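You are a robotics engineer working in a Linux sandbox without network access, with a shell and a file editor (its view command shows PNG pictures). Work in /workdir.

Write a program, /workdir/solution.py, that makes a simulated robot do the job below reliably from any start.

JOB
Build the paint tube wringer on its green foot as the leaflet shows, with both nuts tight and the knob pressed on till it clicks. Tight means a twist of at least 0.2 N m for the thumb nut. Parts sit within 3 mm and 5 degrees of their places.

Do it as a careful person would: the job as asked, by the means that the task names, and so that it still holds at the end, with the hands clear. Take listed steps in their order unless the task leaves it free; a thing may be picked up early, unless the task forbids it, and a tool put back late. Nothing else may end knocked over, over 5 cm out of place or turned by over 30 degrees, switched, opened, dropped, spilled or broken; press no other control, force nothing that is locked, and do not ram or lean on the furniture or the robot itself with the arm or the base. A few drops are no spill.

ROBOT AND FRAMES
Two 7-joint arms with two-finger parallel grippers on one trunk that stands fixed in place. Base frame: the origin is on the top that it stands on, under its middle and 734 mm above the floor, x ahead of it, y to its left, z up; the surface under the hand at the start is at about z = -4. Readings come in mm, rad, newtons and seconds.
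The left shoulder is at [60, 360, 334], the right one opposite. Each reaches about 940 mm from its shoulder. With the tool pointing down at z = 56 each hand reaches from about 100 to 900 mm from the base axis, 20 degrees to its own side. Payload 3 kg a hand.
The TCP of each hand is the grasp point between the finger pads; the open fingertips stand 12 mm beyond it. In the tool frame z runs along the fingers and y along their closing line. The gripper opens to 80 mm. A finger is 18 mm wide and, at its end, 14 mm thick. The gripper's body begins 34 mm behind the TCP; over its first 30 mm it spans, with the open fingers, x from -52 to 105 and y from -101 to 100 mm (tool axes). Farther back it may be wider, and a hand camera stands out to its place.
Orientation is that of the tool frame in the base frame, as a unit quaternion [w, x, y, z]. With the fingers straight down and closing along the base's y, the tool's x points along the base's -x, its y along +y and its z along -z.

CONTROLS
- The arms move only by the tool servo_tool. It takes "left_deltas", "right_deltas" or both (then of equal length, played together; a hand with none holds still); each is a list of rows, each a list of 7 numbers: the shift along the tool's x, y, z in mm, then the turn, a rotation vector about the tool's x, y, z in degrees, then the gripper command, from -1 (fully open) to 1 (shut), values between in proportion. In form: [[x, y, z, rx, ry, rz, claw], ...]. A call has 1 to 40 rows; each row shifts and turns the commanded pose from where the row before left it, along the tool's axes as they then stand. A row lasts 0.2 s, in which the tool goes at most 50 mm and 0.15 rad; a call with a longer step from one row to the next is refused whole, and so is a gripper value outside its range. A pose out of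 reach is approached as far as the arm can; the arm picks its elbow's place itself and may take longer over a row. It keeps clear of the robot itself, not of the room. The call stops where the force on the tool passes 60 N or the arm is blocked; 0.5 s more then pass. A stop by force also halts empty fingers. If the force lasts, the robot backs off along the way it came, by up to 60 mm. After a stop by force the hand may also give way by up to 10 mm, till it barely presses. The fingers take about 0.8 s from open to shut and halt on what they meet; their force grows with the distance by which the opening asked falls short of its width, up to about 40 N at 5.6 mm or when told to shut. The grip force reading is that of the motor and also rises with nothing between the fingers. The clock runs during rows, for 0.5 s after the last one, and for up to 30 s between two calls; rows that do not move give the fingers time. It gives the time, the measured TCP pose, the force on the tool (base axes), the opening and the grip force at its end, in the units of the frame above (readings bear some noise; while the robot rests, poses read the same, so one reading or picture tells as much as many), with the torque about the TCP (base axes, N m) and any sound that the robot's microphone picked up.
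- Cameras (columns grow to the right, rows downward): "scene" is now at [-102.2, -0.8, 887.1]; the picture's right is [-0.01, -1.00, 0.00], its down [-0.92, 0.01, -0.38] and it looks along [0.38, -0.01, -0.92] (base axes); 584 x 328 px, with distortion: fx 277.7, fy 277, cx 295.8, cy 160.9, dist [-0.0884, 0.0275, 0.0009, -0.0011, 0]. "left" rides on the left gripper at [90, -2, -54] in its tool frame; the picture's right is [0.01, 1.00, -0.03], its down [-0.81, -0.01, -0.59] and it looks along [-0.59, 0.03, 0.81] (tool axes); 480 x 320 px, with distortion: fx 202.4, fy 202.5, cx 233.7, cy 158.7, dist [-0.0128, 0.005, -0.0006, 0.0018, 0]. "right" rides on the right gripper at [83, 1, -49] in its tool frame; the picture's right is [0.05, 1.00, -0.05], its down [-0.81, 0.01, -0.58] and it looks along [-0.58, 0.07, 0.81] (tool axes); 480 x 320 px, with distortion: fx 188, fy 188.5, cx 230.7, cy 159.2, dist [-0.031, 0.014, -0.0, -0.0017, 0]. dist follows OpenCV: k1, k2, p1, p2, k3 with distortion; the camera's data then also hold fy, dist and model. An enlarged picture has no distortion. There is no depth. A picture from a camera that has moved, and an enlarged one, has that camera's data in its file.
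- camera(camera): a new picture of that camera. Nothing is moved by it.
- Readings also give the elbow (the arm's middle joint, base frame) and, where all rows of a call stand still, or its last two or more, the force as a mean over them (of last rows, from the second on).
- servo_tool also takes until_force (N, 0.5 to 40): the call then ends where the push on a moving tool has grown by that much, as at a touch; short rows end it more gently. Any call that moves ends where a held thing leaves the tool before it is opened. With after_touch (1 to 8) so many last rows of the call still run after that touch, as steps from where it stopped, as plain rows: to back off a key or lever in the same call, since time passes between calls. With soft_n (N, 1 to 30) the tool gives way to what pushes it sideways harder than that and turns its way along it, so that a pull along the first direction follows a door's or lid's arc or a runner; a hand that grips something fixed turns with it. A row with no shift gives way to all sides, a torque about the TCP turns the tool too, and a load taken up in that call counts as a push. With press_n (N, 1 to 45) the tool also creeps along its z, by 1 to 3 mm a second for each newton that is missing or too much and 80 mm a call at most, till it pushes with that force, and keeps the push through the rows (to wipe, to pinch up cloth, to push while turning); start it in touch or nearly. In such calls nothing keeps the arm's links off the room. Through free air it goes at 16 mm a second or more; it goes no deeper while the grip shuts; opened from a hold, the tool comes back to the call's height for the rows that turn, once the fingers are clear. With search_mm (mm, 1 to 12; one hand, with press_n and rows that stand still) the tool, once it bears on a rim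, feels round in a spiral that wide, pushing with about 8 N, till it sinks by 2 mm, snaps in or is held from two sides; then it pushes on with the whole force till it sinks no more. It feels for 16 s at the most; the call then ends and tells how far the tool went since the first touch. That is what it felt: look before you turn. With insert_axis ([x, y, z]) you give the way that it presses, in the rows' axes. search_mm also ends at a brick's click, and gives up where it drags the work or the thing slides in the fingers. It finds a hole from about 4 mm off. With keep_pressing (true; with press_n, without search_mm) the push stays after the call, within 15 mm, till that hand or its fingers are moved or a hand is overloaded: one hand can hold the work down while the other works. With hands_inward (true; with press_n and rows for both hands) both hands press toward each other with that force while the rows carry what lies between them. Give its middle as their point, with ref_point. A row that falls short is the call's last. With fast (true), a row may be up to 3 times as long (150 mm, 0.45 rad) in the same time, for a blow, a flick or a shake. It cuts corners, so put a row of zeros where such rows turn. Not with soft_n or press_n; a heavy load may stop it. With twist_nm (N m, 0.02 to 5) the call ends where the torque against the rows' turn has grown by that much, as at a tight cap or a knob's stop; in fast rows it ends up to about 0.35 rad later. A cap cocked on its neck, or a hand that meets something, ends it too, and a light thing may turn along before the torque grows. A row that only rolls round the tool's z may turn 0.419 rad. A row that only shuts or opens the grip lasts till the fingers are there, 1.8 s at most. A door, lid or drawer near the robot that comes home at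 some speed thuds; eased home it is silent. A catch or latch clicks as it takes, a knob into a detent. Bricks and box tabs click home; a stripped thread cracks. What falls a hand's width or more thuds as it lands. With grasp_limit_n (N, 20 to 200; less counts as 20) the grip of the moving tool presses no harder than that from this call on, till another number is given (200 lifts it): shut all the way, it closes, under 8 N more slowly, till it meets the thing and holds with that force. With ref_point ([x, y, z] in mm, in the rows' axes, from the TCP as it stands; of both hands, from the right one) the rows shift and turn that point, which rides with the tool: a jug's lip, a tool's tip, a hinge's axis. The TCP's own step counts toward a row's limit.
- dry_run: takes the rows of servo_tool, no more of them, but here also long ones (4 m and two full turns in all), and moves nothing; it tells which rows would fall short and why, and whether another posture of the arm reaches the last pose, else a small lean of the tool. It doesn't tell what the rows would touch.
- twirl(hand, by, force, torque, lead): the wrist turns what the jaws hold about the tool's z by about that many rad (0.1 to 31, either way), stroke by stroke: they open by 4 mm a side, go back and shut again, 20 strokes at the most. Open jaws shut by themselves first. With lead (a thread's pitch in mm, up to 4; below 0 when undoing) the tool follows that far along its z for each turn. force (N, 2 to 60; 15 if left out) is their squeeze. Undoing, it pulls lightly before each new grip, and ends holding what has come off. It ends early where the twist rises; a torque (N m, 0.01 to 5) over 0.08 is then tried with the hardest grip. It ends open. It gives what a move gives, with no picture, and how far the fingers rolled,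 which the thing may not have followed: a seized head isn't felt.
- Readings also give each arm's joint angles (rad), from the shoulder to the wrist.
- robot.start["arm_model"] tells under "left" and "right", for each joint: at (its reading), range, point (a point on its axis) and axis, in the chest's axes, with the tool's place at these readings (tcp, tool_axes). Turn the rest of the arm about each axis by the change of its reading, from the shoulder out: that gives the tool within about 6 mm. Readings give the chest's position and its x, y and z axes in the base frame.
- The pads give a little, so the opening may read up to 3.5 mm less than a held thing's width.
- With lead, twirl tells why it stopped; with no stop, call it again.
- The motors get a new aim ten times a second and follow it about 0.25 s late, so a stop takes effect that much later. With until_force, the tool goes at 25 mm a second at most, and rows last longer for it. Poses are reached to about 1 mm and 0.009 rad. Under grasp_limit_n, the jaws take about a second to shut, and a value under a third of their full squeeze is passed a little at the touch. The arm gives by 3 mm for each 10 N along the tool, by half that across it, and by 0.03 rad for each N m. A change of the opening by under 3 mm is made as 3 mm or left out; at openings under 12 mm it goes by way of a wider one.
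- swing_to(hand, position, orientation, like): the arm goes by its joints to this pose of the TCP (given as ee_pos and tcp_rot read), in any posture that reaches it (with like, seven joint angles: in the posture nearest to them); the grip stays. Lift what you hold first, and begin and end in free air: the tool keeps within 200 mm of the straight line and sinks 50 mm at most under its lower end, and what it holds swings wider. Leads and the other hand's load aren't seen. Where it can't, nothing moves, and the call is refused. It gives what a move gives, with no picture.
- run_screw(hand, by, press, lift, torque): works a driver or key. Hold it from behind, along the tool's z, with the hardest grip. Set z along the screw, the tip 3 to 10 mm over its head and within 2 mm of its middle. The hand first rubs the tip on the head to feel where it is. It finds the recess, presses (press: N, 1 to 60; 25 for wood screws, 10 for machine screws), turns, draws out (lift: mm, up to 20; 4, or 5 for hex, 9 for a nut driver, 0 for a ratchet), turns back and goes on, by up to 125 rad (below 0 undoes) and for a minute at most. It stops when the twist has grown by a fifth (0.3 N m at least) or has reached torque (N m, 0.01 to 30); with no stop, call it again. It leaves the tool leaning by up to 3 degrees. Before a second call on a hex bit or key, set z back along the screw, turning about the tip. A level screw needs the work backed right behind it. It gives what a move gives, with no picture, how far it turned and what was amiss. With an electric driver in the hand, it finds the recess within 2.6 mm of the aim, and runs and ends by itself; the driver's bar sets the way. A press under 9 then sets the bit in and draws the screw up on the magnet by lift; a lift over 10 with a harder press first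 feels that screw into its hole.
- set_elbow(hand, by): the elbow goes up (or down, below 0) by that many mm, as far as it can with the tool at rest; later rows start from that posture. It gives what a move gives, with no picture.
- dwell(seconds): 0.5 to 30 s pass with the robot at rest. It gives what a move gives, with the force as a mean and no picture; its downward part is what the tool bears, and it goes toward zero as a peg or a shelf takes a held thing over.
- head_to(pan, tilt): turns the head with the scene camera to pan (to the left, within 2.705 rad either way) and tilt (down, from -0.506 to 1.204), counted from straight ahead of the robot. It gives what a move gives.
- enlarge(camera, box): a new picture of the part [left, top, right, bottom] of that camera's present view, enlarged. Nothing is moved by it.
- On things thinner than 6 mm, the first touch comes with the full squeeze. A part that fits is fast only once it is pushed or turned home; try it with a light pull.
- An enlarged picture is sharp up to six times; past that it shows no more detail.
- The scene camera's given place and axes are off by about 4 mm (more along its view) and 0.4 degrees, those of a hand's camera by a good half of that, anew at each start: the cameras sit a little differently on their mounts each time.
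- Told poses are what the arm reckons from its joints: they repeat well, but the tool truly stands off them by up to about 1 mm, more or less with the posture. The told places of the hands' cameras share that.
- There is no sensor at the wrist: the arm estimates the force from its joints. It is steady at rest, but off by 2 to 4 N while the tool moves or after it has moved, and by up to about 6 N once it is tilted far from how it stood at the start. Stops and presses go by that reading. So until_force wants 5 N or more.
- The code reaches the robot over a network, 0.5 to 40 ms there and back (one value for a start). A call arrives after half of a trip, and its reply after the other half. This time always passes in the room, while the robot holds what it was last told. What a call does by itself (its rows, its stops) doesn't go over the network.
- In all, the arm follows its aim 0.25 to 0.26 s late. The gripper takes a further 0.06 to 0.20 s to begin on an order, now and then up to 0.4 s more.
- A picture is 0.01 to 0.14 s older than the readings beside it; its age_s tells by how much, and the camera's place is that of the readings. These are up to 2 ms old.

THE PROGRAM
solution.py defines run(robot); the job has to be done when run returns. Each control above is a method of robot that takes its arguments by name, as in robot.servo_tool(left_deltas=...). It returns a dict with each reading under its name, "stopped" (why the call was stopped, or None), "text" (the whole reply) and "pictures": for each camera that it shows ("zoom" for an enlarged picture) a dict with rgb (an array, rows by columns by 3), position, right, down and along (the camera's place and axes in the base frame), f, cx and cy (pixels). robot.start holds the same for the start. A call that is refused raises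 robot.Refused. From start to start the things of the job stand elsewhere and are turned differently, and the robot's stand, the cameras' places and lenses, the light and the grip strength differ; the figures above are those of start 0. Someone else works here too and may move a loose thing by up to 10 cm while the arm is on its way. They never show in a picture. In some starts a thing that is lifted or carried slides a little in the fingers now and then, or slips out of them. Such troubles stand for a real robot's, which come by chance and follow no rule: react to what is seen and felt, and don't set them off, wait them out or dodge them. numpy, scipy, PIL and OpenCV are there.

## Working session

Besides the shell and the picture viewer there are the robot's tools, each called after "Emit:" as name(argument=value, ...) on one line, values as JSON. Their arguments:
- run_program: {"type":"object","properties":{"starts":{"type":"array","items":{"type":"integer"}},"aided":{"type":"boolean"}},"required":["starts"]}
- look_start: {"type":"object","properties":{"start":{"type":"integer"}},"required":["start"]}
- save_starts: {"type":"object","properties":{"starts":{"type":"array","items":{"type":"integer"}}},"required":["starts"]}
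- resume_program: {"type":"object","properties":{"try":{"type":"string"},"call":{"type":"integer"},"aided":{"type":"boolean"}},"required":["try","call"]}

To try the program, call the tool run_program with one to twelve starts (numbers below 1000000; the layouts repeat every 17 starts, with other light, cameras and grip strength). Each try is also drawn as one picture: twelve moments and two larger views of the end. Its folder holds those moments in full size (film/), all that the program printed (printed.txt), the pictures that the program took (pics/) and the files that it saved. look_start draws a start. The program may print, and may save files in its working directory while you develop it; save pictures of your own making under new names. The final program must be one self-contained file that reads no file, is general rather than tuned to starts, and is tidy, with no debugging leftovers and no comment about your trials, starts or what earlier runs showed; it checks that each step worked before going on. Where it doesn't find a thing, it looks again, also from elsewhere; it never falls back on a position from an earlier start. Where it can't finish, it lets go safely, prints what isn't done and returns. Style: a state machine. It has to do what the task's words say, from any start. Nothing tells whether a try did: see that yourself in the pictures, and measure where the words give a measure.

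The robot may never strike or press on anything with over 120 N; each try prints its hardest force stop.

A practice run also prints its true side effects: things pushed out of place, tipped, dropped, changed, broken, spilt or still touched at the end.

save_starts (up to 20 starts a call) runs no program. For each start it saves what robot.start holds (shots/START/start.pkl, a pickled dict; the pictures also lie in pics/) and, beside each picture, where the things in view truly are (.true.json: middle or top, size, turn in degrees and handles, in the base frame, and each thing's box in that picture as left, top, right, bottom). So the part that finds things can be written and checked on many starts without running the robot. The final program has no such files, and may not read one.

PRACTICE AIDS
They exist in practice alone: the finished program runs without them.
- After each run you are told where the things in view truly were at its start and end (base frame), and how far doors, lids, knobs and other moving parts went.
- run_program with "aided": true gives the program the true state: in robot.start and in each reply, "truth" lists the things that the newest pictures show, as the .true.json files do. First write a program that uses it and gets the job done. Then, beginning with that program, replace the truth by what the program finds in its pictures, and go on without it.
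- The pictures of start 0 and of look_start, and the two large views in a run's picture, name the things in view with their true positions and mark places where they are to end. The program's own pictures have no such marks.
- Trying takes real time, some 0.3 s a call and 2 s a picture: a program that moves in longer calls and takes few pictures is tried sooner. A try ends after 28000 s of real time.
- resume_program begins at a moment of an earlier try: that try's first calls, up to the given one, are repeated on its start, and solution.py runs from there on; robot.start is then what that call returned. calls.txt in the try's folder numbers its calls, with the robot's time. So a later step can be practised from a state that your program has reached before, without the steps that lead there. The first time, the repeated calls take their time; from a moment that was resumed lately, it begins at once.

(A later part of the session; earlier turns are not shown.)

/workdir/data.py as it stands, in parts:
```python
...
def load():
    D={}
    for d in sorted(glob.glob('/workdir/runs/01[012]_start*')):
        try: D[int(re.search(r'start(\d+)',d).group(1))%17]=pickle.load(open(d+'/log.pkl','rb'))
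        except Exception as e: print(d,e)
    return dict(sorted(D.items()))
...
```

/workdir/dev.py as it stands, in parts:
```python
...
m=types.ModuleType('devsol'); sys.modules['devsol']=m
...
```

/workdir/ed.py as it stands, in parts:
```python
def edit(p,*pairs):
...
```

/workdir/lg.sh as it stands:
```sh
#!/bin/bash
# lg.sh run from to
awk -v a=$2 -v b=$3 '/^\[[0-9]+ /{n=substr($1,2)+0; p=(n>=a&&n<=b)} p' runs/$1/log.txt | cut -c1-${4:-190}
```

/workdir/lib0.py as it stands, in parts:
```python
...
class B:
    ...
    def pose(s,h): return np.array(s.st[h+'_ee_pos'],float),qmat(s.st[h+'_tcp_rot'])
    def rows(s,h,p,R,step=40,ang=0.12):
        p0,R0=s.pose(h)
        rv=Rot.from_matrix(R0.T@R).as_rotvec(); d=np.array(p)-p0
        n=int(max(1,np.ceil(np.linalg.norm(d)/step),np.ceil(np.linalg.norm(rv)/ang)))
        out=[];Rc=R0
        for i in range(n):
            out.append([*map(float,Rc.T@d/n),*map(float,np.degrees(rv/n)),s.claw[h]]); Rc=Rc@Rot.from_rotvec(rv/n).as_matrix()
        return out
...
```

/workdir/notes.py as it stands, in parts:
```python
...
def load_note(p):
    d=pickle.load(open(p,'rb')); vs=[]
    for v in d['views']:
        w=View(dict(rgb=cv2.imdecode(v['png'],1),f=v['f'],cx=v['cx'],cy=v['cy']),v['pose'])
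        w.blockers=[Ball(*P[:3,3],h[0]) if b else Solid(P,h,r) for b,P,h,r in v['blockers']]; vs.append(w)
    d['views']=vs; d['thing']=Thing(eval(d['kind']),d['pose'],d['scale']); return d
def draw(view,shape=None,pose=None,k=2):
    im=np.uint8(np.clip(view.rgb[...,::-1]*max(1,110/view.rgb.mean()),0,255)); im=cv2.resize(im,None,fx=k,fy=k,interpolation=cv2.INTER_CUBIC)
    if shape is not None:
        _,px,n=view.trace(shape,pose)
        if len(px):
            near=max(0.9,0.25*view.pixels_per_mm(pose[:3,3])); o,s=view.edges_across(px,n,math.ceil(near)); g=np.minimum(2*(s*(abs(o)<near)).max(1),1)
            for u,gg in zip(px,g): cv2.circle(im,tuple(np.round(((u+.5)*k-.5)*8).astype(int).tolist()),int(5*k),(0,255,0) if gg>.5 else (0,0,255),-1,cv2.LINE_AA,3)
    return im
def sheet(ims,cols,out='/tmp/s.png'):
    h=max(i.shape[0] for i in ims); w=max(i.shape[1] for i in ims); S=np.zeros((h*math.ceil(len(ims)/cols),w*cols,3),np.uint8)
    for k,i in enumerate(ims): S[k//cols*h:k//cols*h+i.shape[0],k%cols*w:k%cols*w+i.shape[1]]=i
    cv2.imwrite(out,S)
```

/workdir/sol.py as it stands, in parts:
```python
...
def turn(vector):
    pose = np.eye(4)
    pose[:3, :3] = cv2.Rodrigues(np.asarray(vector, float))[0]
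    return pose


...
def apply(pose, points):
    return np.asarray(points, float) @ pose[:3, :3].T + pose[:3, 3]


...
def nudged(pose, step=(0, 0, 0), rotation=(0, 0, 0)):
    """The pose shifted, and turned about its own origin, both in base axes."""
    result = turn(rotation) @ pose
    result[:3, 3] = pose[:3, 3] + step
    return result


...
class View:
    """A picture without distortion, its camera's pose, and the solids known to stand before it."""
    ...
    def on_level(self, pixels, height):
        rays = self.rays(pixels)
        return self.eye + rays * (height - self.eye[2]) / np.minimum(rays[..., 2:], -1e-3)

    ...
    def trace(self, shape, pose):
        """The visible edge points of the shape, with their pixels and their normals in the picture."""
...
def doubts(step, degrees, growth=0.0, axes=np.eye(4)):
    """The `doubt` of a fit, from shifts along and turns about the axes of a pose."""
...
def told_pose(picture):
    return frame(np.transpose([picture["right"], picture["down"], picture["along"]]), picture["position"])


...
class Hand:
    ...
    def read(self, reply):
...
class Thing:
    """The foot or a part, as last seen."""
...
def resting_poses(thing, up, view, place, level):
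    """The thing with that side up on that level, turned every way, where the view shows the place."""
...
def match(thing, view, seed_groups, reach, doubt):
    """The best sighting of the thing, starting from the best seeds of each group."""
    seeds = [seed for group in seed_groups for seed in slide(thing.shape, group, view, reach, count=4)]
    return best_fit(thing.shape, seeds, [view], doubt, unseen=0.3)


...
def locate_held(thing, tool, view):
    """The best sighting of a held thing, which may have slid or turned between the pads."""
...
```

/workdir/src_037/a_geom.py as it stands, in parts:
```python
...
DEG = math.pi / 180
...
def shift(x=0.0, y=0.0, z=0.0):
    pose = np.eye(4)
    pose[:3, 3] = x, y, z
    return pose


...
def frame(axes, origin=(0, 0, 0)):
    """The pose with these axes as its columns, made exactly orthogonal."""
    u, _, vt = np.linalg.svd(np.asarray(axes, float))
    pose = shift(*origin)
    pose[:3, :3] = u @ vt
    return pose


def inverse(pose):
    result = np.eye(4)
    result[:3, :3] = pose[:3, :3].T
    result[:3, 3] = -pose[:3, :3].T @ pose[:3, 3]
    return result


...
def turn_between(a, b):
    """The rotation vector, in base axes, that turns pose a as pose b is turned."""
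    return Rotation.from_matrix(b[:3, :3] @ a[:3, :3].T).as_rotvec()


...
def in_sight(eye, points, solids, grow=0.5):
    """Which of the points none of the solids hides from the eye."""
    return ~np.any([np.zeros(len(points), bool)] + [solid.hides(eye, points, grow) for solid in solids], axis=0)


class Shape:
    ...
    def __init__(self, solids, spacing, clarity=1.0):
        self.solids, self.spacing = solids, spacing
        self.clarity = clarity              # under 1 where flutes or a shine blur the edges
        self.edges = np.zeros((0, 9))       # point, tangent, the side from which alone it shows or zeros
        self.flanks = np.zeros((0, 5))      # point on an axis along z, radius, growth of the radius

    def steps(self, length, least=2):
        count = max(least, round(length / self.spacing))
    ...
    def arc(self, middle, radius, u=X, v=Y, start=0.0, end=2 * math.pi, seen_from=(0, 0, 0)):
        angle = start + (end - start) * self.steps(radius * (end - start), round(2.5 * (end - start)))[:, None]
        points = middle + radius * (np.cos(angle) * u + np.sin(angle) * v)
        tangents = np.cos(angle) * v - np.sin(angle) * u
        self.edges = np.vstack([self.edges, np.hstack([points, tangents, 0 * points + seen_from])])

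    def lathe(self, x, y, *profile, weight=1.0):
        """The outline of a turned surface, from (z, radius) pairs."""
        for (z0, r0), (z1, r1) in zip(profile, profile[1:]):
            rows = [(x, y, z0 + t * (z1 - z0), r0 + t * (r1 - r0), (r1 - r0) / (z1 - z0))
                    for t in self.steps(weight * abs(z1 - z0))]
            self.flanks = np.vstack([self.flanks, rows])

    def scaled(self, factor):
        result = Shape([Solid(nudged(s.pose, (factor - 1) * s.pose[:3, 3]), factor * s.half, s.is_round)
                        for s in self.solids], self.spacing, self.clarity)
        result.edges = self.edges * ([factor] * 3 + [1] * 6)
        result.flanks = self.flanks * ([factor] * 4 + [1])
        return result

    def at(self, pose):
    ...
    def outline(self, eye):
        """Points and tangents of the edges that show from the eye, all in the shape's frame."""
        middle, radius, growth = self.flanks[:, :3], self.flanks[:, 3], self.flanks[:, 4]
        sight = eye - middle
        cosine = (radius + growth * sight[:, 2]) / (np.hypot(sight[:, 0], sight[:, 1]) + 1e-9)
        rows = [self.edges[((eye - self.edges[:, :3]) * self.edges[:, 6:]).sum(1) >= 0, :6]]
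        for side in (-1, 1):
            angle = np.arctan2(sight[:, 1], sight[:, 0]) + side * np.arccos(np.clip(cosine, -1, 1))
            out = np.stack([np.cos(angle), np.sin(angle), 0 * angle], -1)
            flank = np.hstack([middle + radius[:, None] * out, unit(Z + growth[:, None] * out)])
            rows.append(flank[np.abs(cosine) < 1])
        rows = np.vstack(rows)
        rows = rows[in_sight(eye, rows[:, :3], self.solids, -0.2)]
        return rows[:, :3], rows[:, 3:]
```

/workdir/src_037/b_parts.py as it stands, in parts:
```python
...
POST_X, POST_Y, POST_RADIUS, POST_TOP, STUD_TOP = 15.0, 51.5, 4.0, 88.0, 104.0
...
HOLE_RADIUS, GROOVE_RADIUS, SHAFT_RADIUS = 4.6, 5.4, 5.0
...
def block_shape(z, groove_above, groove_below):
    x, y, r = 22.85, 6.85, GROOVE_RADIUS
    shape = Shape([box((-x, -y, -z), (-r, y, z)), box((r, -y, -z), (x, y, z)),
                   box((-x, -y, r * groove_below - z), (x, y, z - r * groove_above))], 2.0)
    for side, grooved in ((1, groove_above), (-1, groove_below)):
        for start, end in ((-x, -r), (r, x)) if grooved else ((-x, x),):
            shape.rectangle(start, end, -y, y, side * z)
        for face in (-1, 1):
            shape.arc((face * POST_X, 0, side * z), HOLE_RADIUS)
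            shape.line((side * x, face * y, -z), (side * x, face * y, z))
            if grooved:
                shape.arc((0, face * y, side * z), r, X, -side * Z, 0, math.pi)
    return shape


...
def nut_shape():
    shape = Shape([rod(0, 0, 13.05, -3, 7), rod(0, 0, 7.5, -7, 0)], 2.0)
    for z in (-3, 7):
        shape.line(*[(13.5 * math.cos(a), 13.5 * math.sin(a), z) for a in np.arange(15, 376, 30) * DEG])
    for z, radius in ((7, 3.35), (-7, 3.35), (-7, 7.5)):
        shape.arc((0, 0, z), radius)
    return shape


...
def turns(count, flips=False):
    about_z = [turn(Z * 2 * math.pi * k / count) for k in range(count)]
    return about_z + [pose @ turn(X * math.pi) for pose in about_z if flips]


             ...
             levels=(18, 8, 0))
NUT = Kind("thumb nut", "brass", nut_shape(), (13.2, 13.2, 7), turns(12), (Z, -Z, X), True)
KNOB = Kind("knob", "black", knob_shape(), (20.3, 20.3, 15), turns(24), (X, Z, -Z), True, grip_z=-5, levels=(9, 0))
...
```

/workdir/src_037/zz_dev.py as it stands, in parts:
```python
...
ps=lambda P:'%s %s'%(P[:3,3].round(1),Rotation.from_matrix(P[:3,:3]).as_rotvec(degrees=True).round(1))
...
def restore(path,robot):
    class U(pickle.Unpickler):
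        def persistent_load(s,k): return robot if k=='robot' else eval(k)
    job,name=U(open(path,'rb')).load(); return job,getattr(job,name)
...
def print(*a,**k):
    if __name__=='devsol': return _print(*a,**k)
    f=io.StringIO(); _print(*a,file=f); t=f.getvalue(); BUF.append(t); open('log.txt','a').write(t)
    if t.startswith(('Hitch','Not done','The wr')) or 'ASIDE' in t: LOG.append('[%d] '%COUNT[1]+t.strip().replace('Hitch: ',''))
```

View /tmp/s.png

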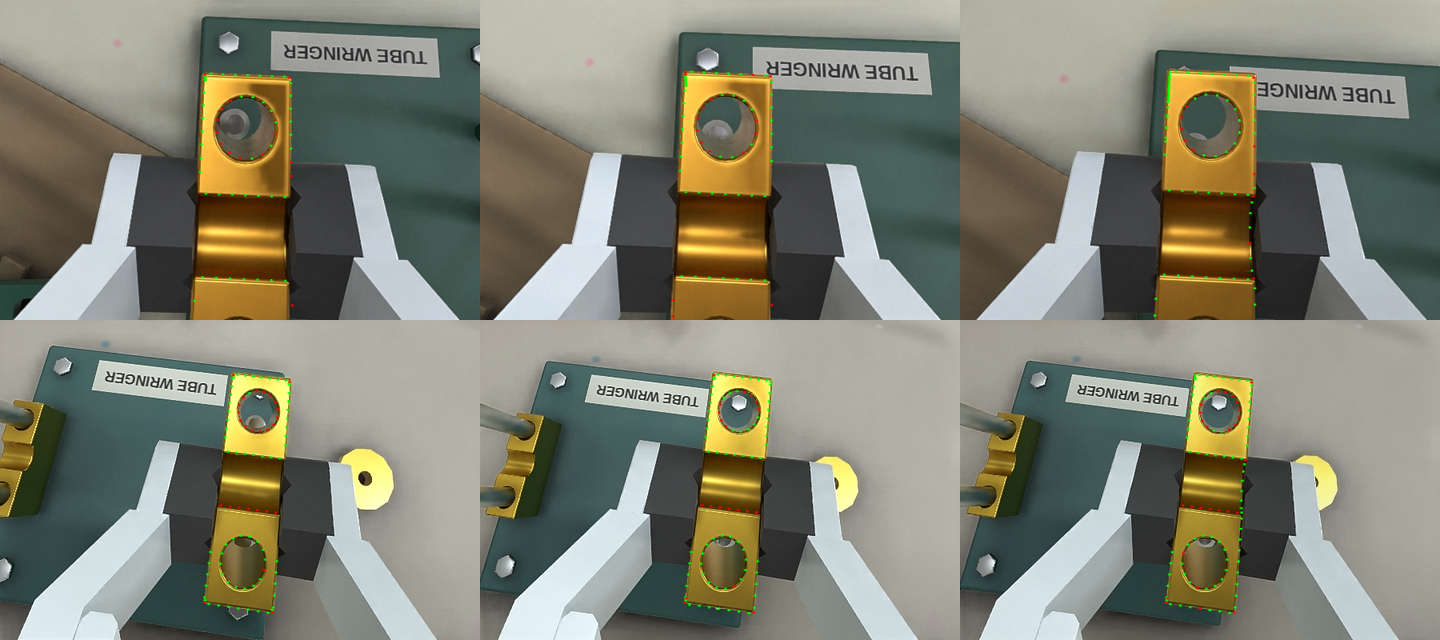

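```bash
cd /workdir; sed -n 1,40p src/a_geom.py; python3 - <<'E'
from ed import edit
edit('a_geom.py',
("""        self.flanks = np.zeros((0, 5))      # point on an axis along z, radius, growth of the radius
""","""        self.flanks = np.zeros((0, 5))      # point on an axis along z, radius, growth of the radius
        self.bores = np.zeros((0, 4))       # holes along z to see through: x, y, radius, half their length
"""),
("""    def lathe(self""","""    def bore(self, x, y, radius, half):
        self.bores = np.vstack([self.bores, (x, y, radius, half)])
        for z in (-half, half):
            self.arc((x, y, z), radius)

    def lathe(self"""),
("""        result.flanks = self.flanks * ([factor] * 4 + [1])
""","""        result.flanks = self.flanks * ([factor] * 4 + [1])
        result.bores = self.bores * factor
"""),
("""        rows = rows[in_sight(eye, rows[:, :3], self.solids, -0.2)]
        return rows[:, :3], rows[:, 3:]
""","""        points, sight = rows[:, :3], eye - rows[:, :3]
        shown = in_sight(eye, points, self.solids, -0.2)
        for x, y, radius, half in self.bores:
            ends = [points + sight * (z - points[:, 2:]) / (sight[:, 2:] + 1e-9) for z in (-half, half)]
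            shown |= np.all([np.hypot(end[:, 0] - x, end[:, 1] - y) < radius + 0.01 for end in ends], axis=0)
        return points[shown], rows[shown, 3:]
"""))
edit('b_parts.py',
("""            shape.arc((face * POST_X, 0, side * z), HOLE_RADIUS)
""",""),
("""    for side, grooved in ((1, groove_above), (-1, groove_below)):
""","""    for side, grooved in ((1, groove_above), (-1, groove_below)):
        shape.bore(side * POST_X, 0, HOLE_RADIUS, z)
"""))
E
cat > /tmp/t.py <<'E'
from notes import *
ims=[]
for r,j,ns in (('037_start54',141,(57,58,60,63,65,68)),('039_start104',145,(44,45,47,50,55,60))):
    job,_=restore('runs/%s/job%04d.pkl'%(r,j),None); h=job.hand
    grip=None
    for n in ns:
        d=load_note('runs/%s/n%03d.pkl'%(r,n)); v=d['views'][0]; t=d['thing']
        f=[b for b in v.blockers if abs(b.half[0]-8.8)<.01]
        tool=frame(f[0].pose[:3,:3],(f[0].pose[:3,3]+f[1].pose[:3,3])/2)@shift(z=-2.85)
        t.pose=d['old'] if grip is None else tool@grip
        s,p=locate_held(t,tool,v); grip=inverse(tool)@p
        print(r,n,round(s,2),(p-t.pose)[:3,3].round(1),(turn_between(t.pose,p)/DEG).round(1),'vs run',(turn_between(d['pose'],p)/DEG).round(1))
        if n in ns[1::2]: ims.append(draw(v,t.shape,p,1))
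sheet(ims,3)
E
python3 - < /tmp/t.py
```

```text
"""Builds the paint tube wringer on its green foot.

The parts are found by colour, measured by fitting edge models to enlarged pictures, and moved along
paths that are checked against a model of the scene. A state machine takes them in the leaflet's order.
Lengths are in mm and angles in rad; a pose is a 4 x 4 matrix in the base frame unless said otherwise.
"""
import contextlib
import copy
import functools
import itertools
import math
import re
from dataclasses import dataclass

import cv2
import numpy as np
from scipy import ndimage
from scipy.sparse.csgraph import dijkstra
from scipy.spatial.transform import Rotation

HANDS = ("left", "right")
X, Y, Z = np.eye(3)
DEG = math.pi / 180


# ---------------------------------------------------------------------------------------- geometry

def shift(x=0.0, y=0.0, z=0.0):
    pose = np.eye(4)
    pose[:3, 3] = x, y, z
    return pose


def turn(vector):
    pose = np.eye(4)
    pose[:3, :3] = cv2.Rodrigues(np.asarray(vector, float))[0]
    return pose


def frame(axes, origin=(0, 0, 0)):
037_start54 57 0.69 [-0.2 -0.5 -0.4] [-0.1 -0.1  0.1] vs run [-3.2  2.  -0. ]
037_start54 58 0.56 [ 0.1 -0.7  0.4] [ 0.3 -0.1  0.3] vs run [-0.5  7.3 -0. ]
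037_start54 60 0.56 [ 0.   0.6 -0. ] [-0.7  0.2  0.1] vs run [-0.5  8.1  0.5]
037_start54 63 0.6 [ 0.3 -0.5  0. ] [ 0.5 -1.  -0.1] vs run [0.4 9.6 1. ]
037_start54 65 0.6 [ 0.3 -0.1  0.6] [ 0.  -0.6 -0.1] vs run [ 0.4 10.5  0.9]
037_start54 68 0.64 [-0.2  0.2 -0.6] [-0.1 -0.8  0. ] vs run [ 0.1 11.9  0.8]
039_start104 44 0.6 [-4.   0.6  0.7] [-0.5 -0.   0.2] vs run [ 0.   5.5 -0.2]
039_start104 45 0.62 [-0.2  0.3  0.9] [-0.4 -0.2 -0.2] vs run [-0.3  7.4 -0.4]
039_start104 47 0.61 [-0.  -0.2  0.3] [-0.3 -0.7 -0.2] vs run [-0.6  7.7 -0.4]
039_start104 50 0.72 [0.1 0.2 0.1] [0.1 0.5 0.1] vs run [-0.2  8.7 -0.3]
039_start104 55 0.66 [ 0.  -0.5  0. ] [0.1 0.1 0. ] vs run [ 0.1  8.8 -0.3]
039_start104 60 0.67 [ 0.   0.  -0.3] [ 0.  -0.  -0.1] vs run [ 2.1  1.2 -0.2]
```

View /tmp/s.png

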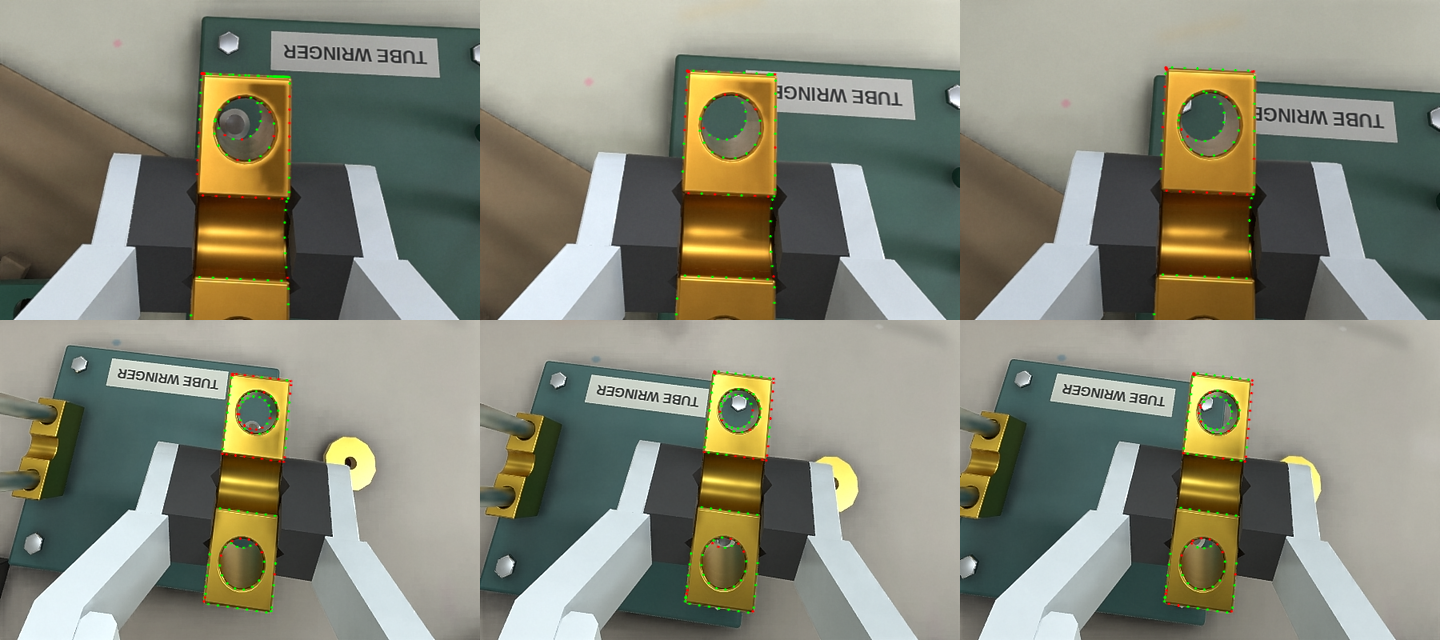

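```bash
cd /workdir; cat >> /tmp/t.py <<'E'
print(apply(inverse(p),v.eye), ps(grip))
pts,px,n=v.trace(t.shape,p); loc=apply(inverse(p),pts); print(loc[(np.abs(loc[:,1])>6)&(loc[:,2]<13)].round(1)[::3])
sheet([draw(v,t.shape,p,3)[100:700,600:1100],draw(v,None,None,3)[100:700,600:1100]],2)
E
python3 - < /tmp/t.py | tail -12
```

```text
037_start54 63 0.6 [ 0.3 -0.5  0. ] [ 0.5 -1.  -0.1] vs run [0.4 9.6 1. ]
037_start54 65 0.6 [ 0.3 -0.1  0.6] [ 0.  -0.6 -0.1] vs run [ 0.4 10.5  0.9]
037_start54 68 0.64 [-0.2  0.2 -0.6] [-0.1 -0.8  0. ] vs run [ 0.1 11.9  0.8]
039_start104 44 0.6 [-4.   0.6  0.7] [-0.5 -0.   0.2] vs run [ 0.   5.5 -0.2]
039_start104 45 0.62 [-0.2  0.3  0.9] [-0.4 -0.2 -0.2] vs run [-0.3  7.4 -0.4]
039_start104 47 0.61 [-0.  -0.2  0.3] [-0.3 -0.7 -0.2] vs run [-0.6  7.7 -0.4]
039_start104 50 0.72 [0.1 0.2 0.1] [0.1 0.5 0.1] vs run [-0.2  8.7 -0.3]
039_start104 55 0.66 [ 0.  -0.5  0. ] [0.1 0.1 0. ] vs run [ 0.1  8.8 -0.3]
039_start104 60 0.67 [ 0.   0.  -0.3] [ 0.  -0.  -0.1] vs run [ 2.1  1.2 -0.2]
[ 12.88   3.15 113.73] [-3.4 -0.3 12.1] [-163.1   -1.4  -75.4]
[[ 21.6   6.5   7.5]
 [-21.6   6.5   7.5]]
```

View /tmp/s.png

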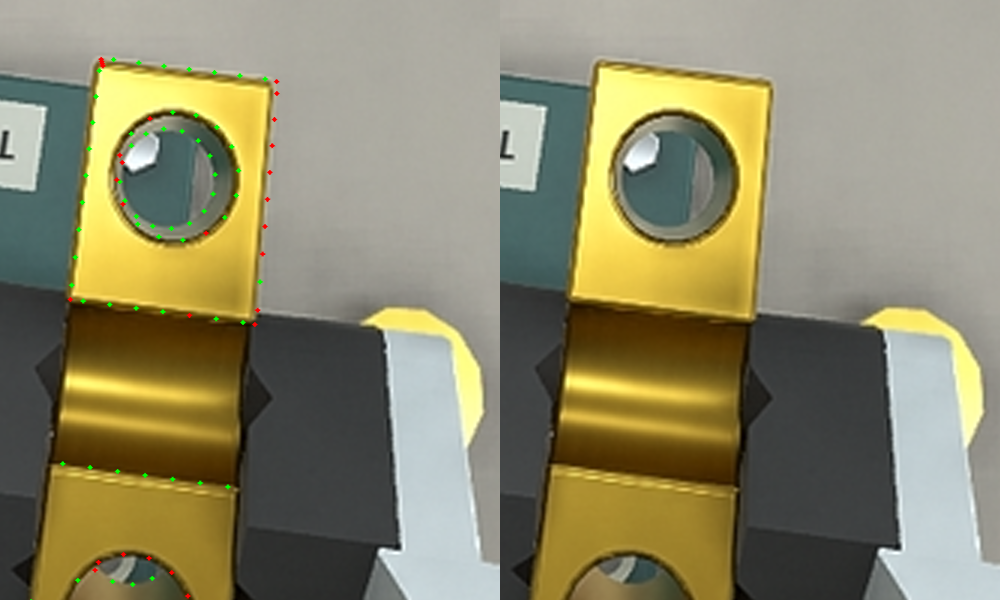

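```bash
cd /workdir; python3 - <<'E'
from ed import edit
edit('b_parts.py',
("""    for z, radius in ((7, 3.35), (-7, 3.35), (-7, 7.5)):
        shape.arc((0, 0, z), radius)
    return shape
""","""    for z in (-7, 7):
        shape.arc((0, 0, z), 3.35)
    for z, a in itertools.product((-7, -3), np.arange(8) * 45 * DEG):
        shape.arc((0, 0, z), 7.5, X, Y, a - 22.5 * DEG, a + 22.5 * DEG, seen_from=(math.cos(a), math.sin(a), 0))
    return shape
"""),
("turns(12), (Z, -Z, X), True)","turns(12), (Z, X, -Z), True)"))
E
cat > offl.py <<'E'
# views from a run's pics (by call number), using a job pickle of the same start for the camera errors
import glob,json
from notes import *
def views_of(run,job):
    run='/workdir/runs/'+run
    c=[int(l.split()[0]) for l in open(run+'/calls.txt') if 'enlarge' in l]
    p=sorted(glob.glob(run+'/pics/*_zoom.png'),key=lambda s:int(s.split('/')[-1].split('_')[0])); m=dict(zip(c,p))
    def view(k,cam):
        d=json.load(open(m[k][:-3]+'json')); d['rgb']=cv2.imread(m[k])[...,::-1].copy()
        P=told_pose(d); return View(d,P@cam.error)
    return view
E
cat > /tmp/t.py <<'E'
from offl import *
job,_=restore('runs/039_start103/job0367.pkl',None); view=views_of('038_start103',job); room=job.room
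ims=[]
for k in (465,468,472,484,492,495):
    v=view(k,job.hand.camera); t=Thing(NUT,np.eye(4),room.scale); place=v.on_level(v.size/2,room.table+7); out=[]
    for up in (Z,-Z):
        s,p=match(t,v,[resting_poses(t,up,v,place,room.table)],20,doubts((4,4,3),(1,1,4))); out.append(round(s,2))
    print(k,out); ims.append(draw(v,t.shape,p,1))
sheet(ims,3)
import collections,random
R=collections.defaultdict(list)
for f in sorted(glob.glob('runs/03[79]_*/n*.pkl')):
    d=pickle.load(open(f,'rb'))
    if d['tag']!='part' or d['kind'] not in('NUT','SADDLE','TOP_BLOCK','KNOB') or d['extra']<.55 or len(R[d['kind']])>=45: continue
    d=load_note(f); t=d['thing']; v=d['views'][0]; out=[]
    for flip in (0,math.pi):
        P=t.pose@turn(flip*X)
        seeds=[[nudged(P,rise*Z,a*DEG*Z) for a in range(-12,13,3)] for rise in (-5,0,5)]
        out.append(match(t,v,seeds,14,doubts(5,(2,2,4)))[0])
    R[d['kind']].append((round(out[0]-out[1],2),round(out[0],2),f[5:]))
for k,r in R.items(): print(k,len(r),np.median([x[0] for x in r]),sorted(r)[:5])
E
time python3 - < /tmp/t.py
```

```text
465 [0.79, 0.73]
468 [0.66, 0.82]
472 [0.84, 0.71]
484 [0.81, 0.7]
492 [0.75, 0.7]
495 [0.73, 0.71]
SADDLE 45 0.08 [(-0.07, 0.76, '039_start103/n024.pkl'), (-0.04, 0.87, '037_start52/n044.pkl'), (-0.03, 0.55, '037_start54/n080.pkl'), (-0.02, 0.59, '039_start103/n035.pkl'), (-0.02, 0.63, '039_start104/n026.pkl')]
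TOP_BLOCK 45 0.16 [(0.07, 0.68, '037_start53/n093.pkl'), (0.08, 0.73, '037_start53/n028.pkl'), (0.08, 0.75, '037_start53/n098.pkl'), (0.11, 0.81, '037_start49/n032.pkl'), (0.11, 0.83, '037_start52/n091.pkl')]
KNOB 28 0.26 [(0.14, 0.76, '037_start43/n120.pkl'), (0.16, 0.61, '039_start108/n101.pkl'), (0.16, 0.76, '037_start46/n127.pkl'), (0.19, 0.66, '037_start46/n098.pkl'), (0.2, 0.83, '037_start49/n144.pkl')]
NUT 45 0.36 [(0.16, 0.76, '037_start52/n074.pkl'), (0.18, 0.85, '037_start43/n111.pkl'), (0.21, 0.87, '037_start52/n154.pkl'), (0.27, 0.88, '037_start53/n130.pkl'), (0.32, 0.94, '037_start49/n134.pkl')]
real	0m34.953s
user	0m34.828s
sys	0m0.208s
```

View /tmp/s.png

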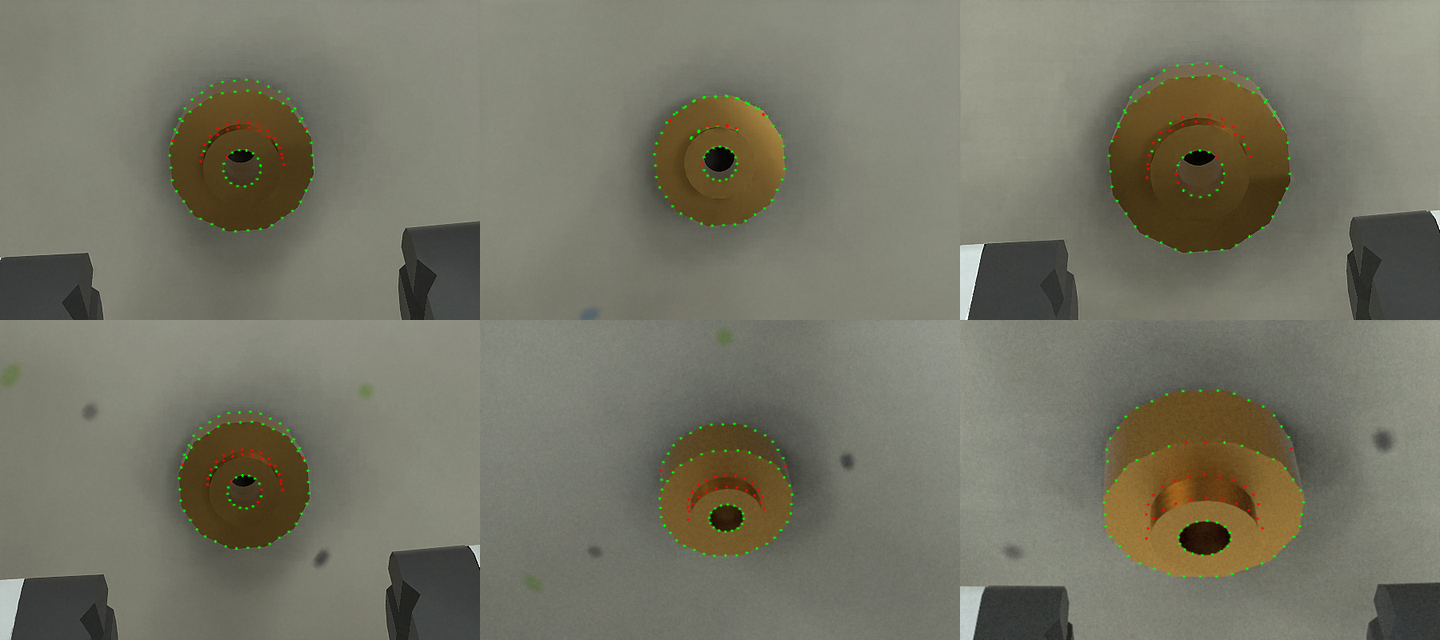

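```bash
cd /workdir; sed -i 's/shape.arc((0, 0, z), 7.5, X, Y/shape.arc((0, 0, z), 7.0, X, Y/; s/rod(0, 0, 7.5, -7, 0)/rod(0, 0, 7.0, -7, 0)/' src/b_parts.py; python3 - <<'E'
s=open('/tmp/t.py').read()
s=s.replace("out.append(match(t,v,seeds,14,doubts(5,(2,2,4)))[0])","s,p=match(t,v,seeds,14,doubts(5,(2,2,4))); out.append((s,len(v.trace(t.shape,p)[0])))")
s=s.replace("(round(out[0]-out[1],2),round(out[0],2),f[5:])","(round(((out[0][0]-.3)*out[0][1]-(out[1][0]-.3)*out[1][1])/out[0][1],2),round(out[0][0],2),f[5:])")
open('/tmp/t.py','w').write(s)
E
python3 - < /tmp/t.py
```

```text
465 [0.79, 0.91]
468 [0.66, 0.82]
472 [0.84, 0.88]
484 [0.81, 0.88]
492 [0.75, 0.91]
495 [0.73, 0.89]
SADDLE 45 0.12 [(0.0, 0.55, '037_start54/n080.pkl'), (0.0, 0.63, '039_start104/n026.pkl'), (0.01, 0.59, '039_start103/n035.pkl'), (0.02, 0.66, '037_start65/n031.pkl'), (0.03, 0.6, '037_start53/n031.pkl')]
TOP_BLOCK 45 0.13 [(0.04, 0.68, '037_start53/n093.pkl'), (0.04, 0.73, '037_start53/n028.pkl'), (0.04, 0.75, '037_start53/n098.pkl'), (0.06, 0.86, '037_start57/n083.pkl'), (0.07, 0.83, '037_start52/n091.pkl')]
KNOB 28 0.31 [(0.08, 0.66, '037_start46/n098.pkl'), (0.1, 0.61, '039_start108/n101.pkl'), (0.22, 0.76, '037_start43/n120.pkl'), (0.23, 0.64, '037_start49/n114.pkl'), (0.23, 0.84, '039_start107/n153.pkl')]
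NUT 45 0.29 [(0.09, 0.77, '037_start52/n074.pkl'), (0.09, 0.85, '037_start43/n111.pkl'), (0.14, 0.87, '037_start52/n154.pkl'), (0.2, 0.88, '037_start53/n130.pkl'), (0.25, 0.92, '037_start46/n107.pkl')]
```

```bash
cd /workdir; grep -h -B4 "planned way" runs/039_start104/log.txt runs/037_start53/log.txt runs/036_*/log.txt | cut -c1-220; ./lg.sh 039_start104 109 130 170; cat runs/038_start104/printed.txt; awk '$1>60 && $1<260{printf "%s:%s:%s ",$1,substr($4,1,2),int($2)}' runs/038_start104/calls.txt
```

```text
   REFUSED swing_to it found no way there; nothing moved
   from [-1.22  0.4   1.44  2.94 -0.6   0.24 -1.2 ] to [-1.16  0.42  1.34  2.93 -0.72  0.24 -1.13] [ 327. -180.   83.]
   REFUSED swing_to it found no way there; nothing moved
   from [-1.19  0.41  1.39  2.94 -0.65  0.24 -1.18] to [-1.16  0.42  1.34  2.93 -0.72  0.24 -1.13] [ 327. -180.   83.]
Hitch: the arm did not go the planned way.
--
   REFUSED swing_to it found no way there; nothing moved
   from [-1.18  0.43  1.37  2.91 -0.73  0.28 -1.11] to [-1.11  0.45  1.28  2.9  -0.81  0.26 -1.05] [ 330. -180.   80.]
   REFUSED swing_to it found no way there; nothing moved
   from [-1.18  0.43  1.37  2.91 -0.73  0.28 -1.11] to [-1.14  0.44  1.33  2.9  -0.77  0.27 -1.08] [ 331. -179.   83.]
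Hitch: the arm did not go the planned way.
--
   REFUSED swing_to it found no way there; nothing moved
   from [ 0.49  0.07 -1.07  2.88  2.5   0.06 -0.38] to [ 0.42 -0.03 -0.97  2.89  2.63 -0.07 -0.38] [ 230. -517.   86.]
   REFUSED swing_to it found no way there; nothing moved
   from [ 0.49  0.07 -1.07  2.88  2.5   0.06 -0.38] to [ 0.46  0.02 -1.02  2.88  2.56 -0.01 -0.38] [ 234. -533.   80.]
Hitch: the arm did not go the planned way.
--
[347 532s] recover
[349 534s] choose
[349 535s] approach bridge plate [ 473. -306.   23.] left cost 2.3 lean 0
   STOP swing_to stopped (left hand): the force on the tool passed its limit at 88 N (the readings are from after the stop); the commanded pose is now the measured one
Hitch: the arm did not go the planned way.
[352 541s] recover
[353 542s] choose
[353 543s] approach bridge plate [ 473. -306.   23.] left cost 5.3 lean 0
   STOP swing_to stopped (left hand): the force on the tool passed its limit at 63 N (the readings are from after the stop); the commanded pose is now the measured one
Hitch: the arm did not go the planned way.
--
   030 scan_green bridge plate [ 433.  -498.9   14.2] [-0.2 -0.5  7.7] sup 0.94/235 [0.94 1.  ]
[71 97s] choose
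[71 135s] approach right brass saddle [ 275. -211.    9.] right cost 6.9 lean 44
   STOP swing_to stopped (right hand): the arm was blocked; the commanded pose is now the measured one
Hitch: the arm did not go the planned way.
--
   REFUSED swing_to it found no way there; nothing moved
   from [ 1.45 -0.18 -1.07  2.86  1.89  0.25  0.06] to [ 1.54 -0.25 -1.28  2.98  2.18  0.19  0.1 ] [ 300. -271.   79.]
   REFUSED swing_to it found no way there; nothing moved
   from [ 1.41 -0.18 -1.08  2.92  2.02  0.25  0.12] to [ 1.54 -0.25 -1.28  2.98  2.18  0.19  0.1 ] [ 300. -271.   79.]
Hitch: the arm did not go the planned way.
[109 148s] accept
[109 148s] choose
[109 167s] approach ASIDE brass saddle [ 179. -292.    3.] left cost 6.0 lean 15
[115 180s] inspect
   038 part brass saddle d [-0.5 -1.4  1.4] [-0.3  0.6 -0.1] sup 0.97/168 0.963
[117 181s] grasp
   039 near brass saddle d [0.3 0.2 0.5] [-0.3  0.1  0.3] sup 0.86/167 
Hitch: the fingers did not come round the brass saddle.
[120 182s] recover
[122 183s] choose
[122 199s] approach left brass saddle [ 179. -293.    5.] right cost 9.5 lean 55
[128 213s] inspect
   040 part brass saddle d [ 0.7  0.8 -1.6] [ 0.8 -0.6 -0.4] sup 0.94/167 0.9
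Hitch: the brass saddle needs another grasp.
[130 214s] recover
Hitch: the top block needs another grasp.
Hitch: the fingers did not come round the brass saddle.
Hitch: the left brass saddle caught on its way down.
Hitch: the arm did not go the planned way.
The wringer is built.
61:sw:63 62:se:65 63:en:65 64:en:65 65:en:65 66:en:66 67:sw:87 68:sw:88 69:se:89 70:en:89 71:en:90 72:en:90 73:dw:91 74:sw:114 75:sw:116 76:sw:117 77:se:118 78:en:118 79:en:119 80:en:120 81:en:120 82:en:120 83:se:121 84:en:121 85:se:123 86:se:124 87:se:125 88:se:126 89:en:126 90:sw:128 91:sw:130 92:dw:131 93:en:131 94:en:131 95:en:131 96:se:132 97:se:137 98:se:137 99:se:138 100:en:138 101:se:141 102:se:143 103:en:143 104:en:143 105:en:143 106:sw:164 107:sw:167 108:sw:169 109:sw:170 110:se:172 111:en:172 112:en:172 113:se:174 114:en:174 115:se:175 116:se:176 117:dw:177 118:sw:202 119:sw:204 120:sw:206 121:sw:208 122:sw:209 123:se:211 124:en:211 125:en:211 126:en:211 127:se:213 128:se:215 129:en:215 130:se:217 131:se:219 132:se:219 133:se:222 134:en:222 135:sw:225 136:dw:226 137:en:226 138:en:228 139:en:228 140:se:229 141:se:231 142:se:231 143:en:231 144:se:234 145:se:236 146:en:236 147:se:238 148:dw:239 149:en:239 150:se:241 151:dw:242 152:en:242 153:en:244 154:en:244 155:se:245 156:se:249 157:se:250 158:en:250 159:se:253 160:se:254 161:en:254 162:se:258 163:se:260 164:en:260 165:en:260 166:en:260 167:sw:271 168:sw:273 169:sw:274 170:sw:275 171:sw:276 172:dw:277 173:sw:290 174:sw:293 175:se:294 176:en:294 177:en:295 178:en:295 179:se:296 180:se:297 181:en:297 182:se:299 183:se:300 184:se:301 185:se:302 186:en:302 187:sw:309 188:sw:312 189:sw:314 190:dw:315 191:en:315 192:en:320 193:en:320 194:se:321 195:se:328 196:en:328 197:se:329 198:se:331 199:en:331 200:en:331 201:en:331 202:sw:333 203:sw:335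 204:se:336 205:en:336 206:en:337 207:se:338 208:en:338 209:se:339 210:se:341 211:se:341 212:se:343 213:en:343 214:sw:347 215:sw:349 216:sw:350 217:sw:352 218:sw:354 219:sw:356 220:dw:357 221:en:357 222:en:357 223:en:357 224:se:358 225:se:363 226:se:363 227:se:364 228:en:364 229:se:366 230:se:367 231:en:367 232:en:367 233:en:367 234:sw:372 235:sw:374 236:sw:376 237:sw:377 238:sw:379 239:sw:380 240:se:381 241:en:381 242:en:382 243:en:382 244:se:383 245:en:383 246:se:385 247:se:386 248:se:387 249:se:389 250:en:389 251:sw:391 252:dw:392 253:en:392 254:en:392 255:en:392 256:se:393 257:se:398 258:se:399 259:se:400 
```

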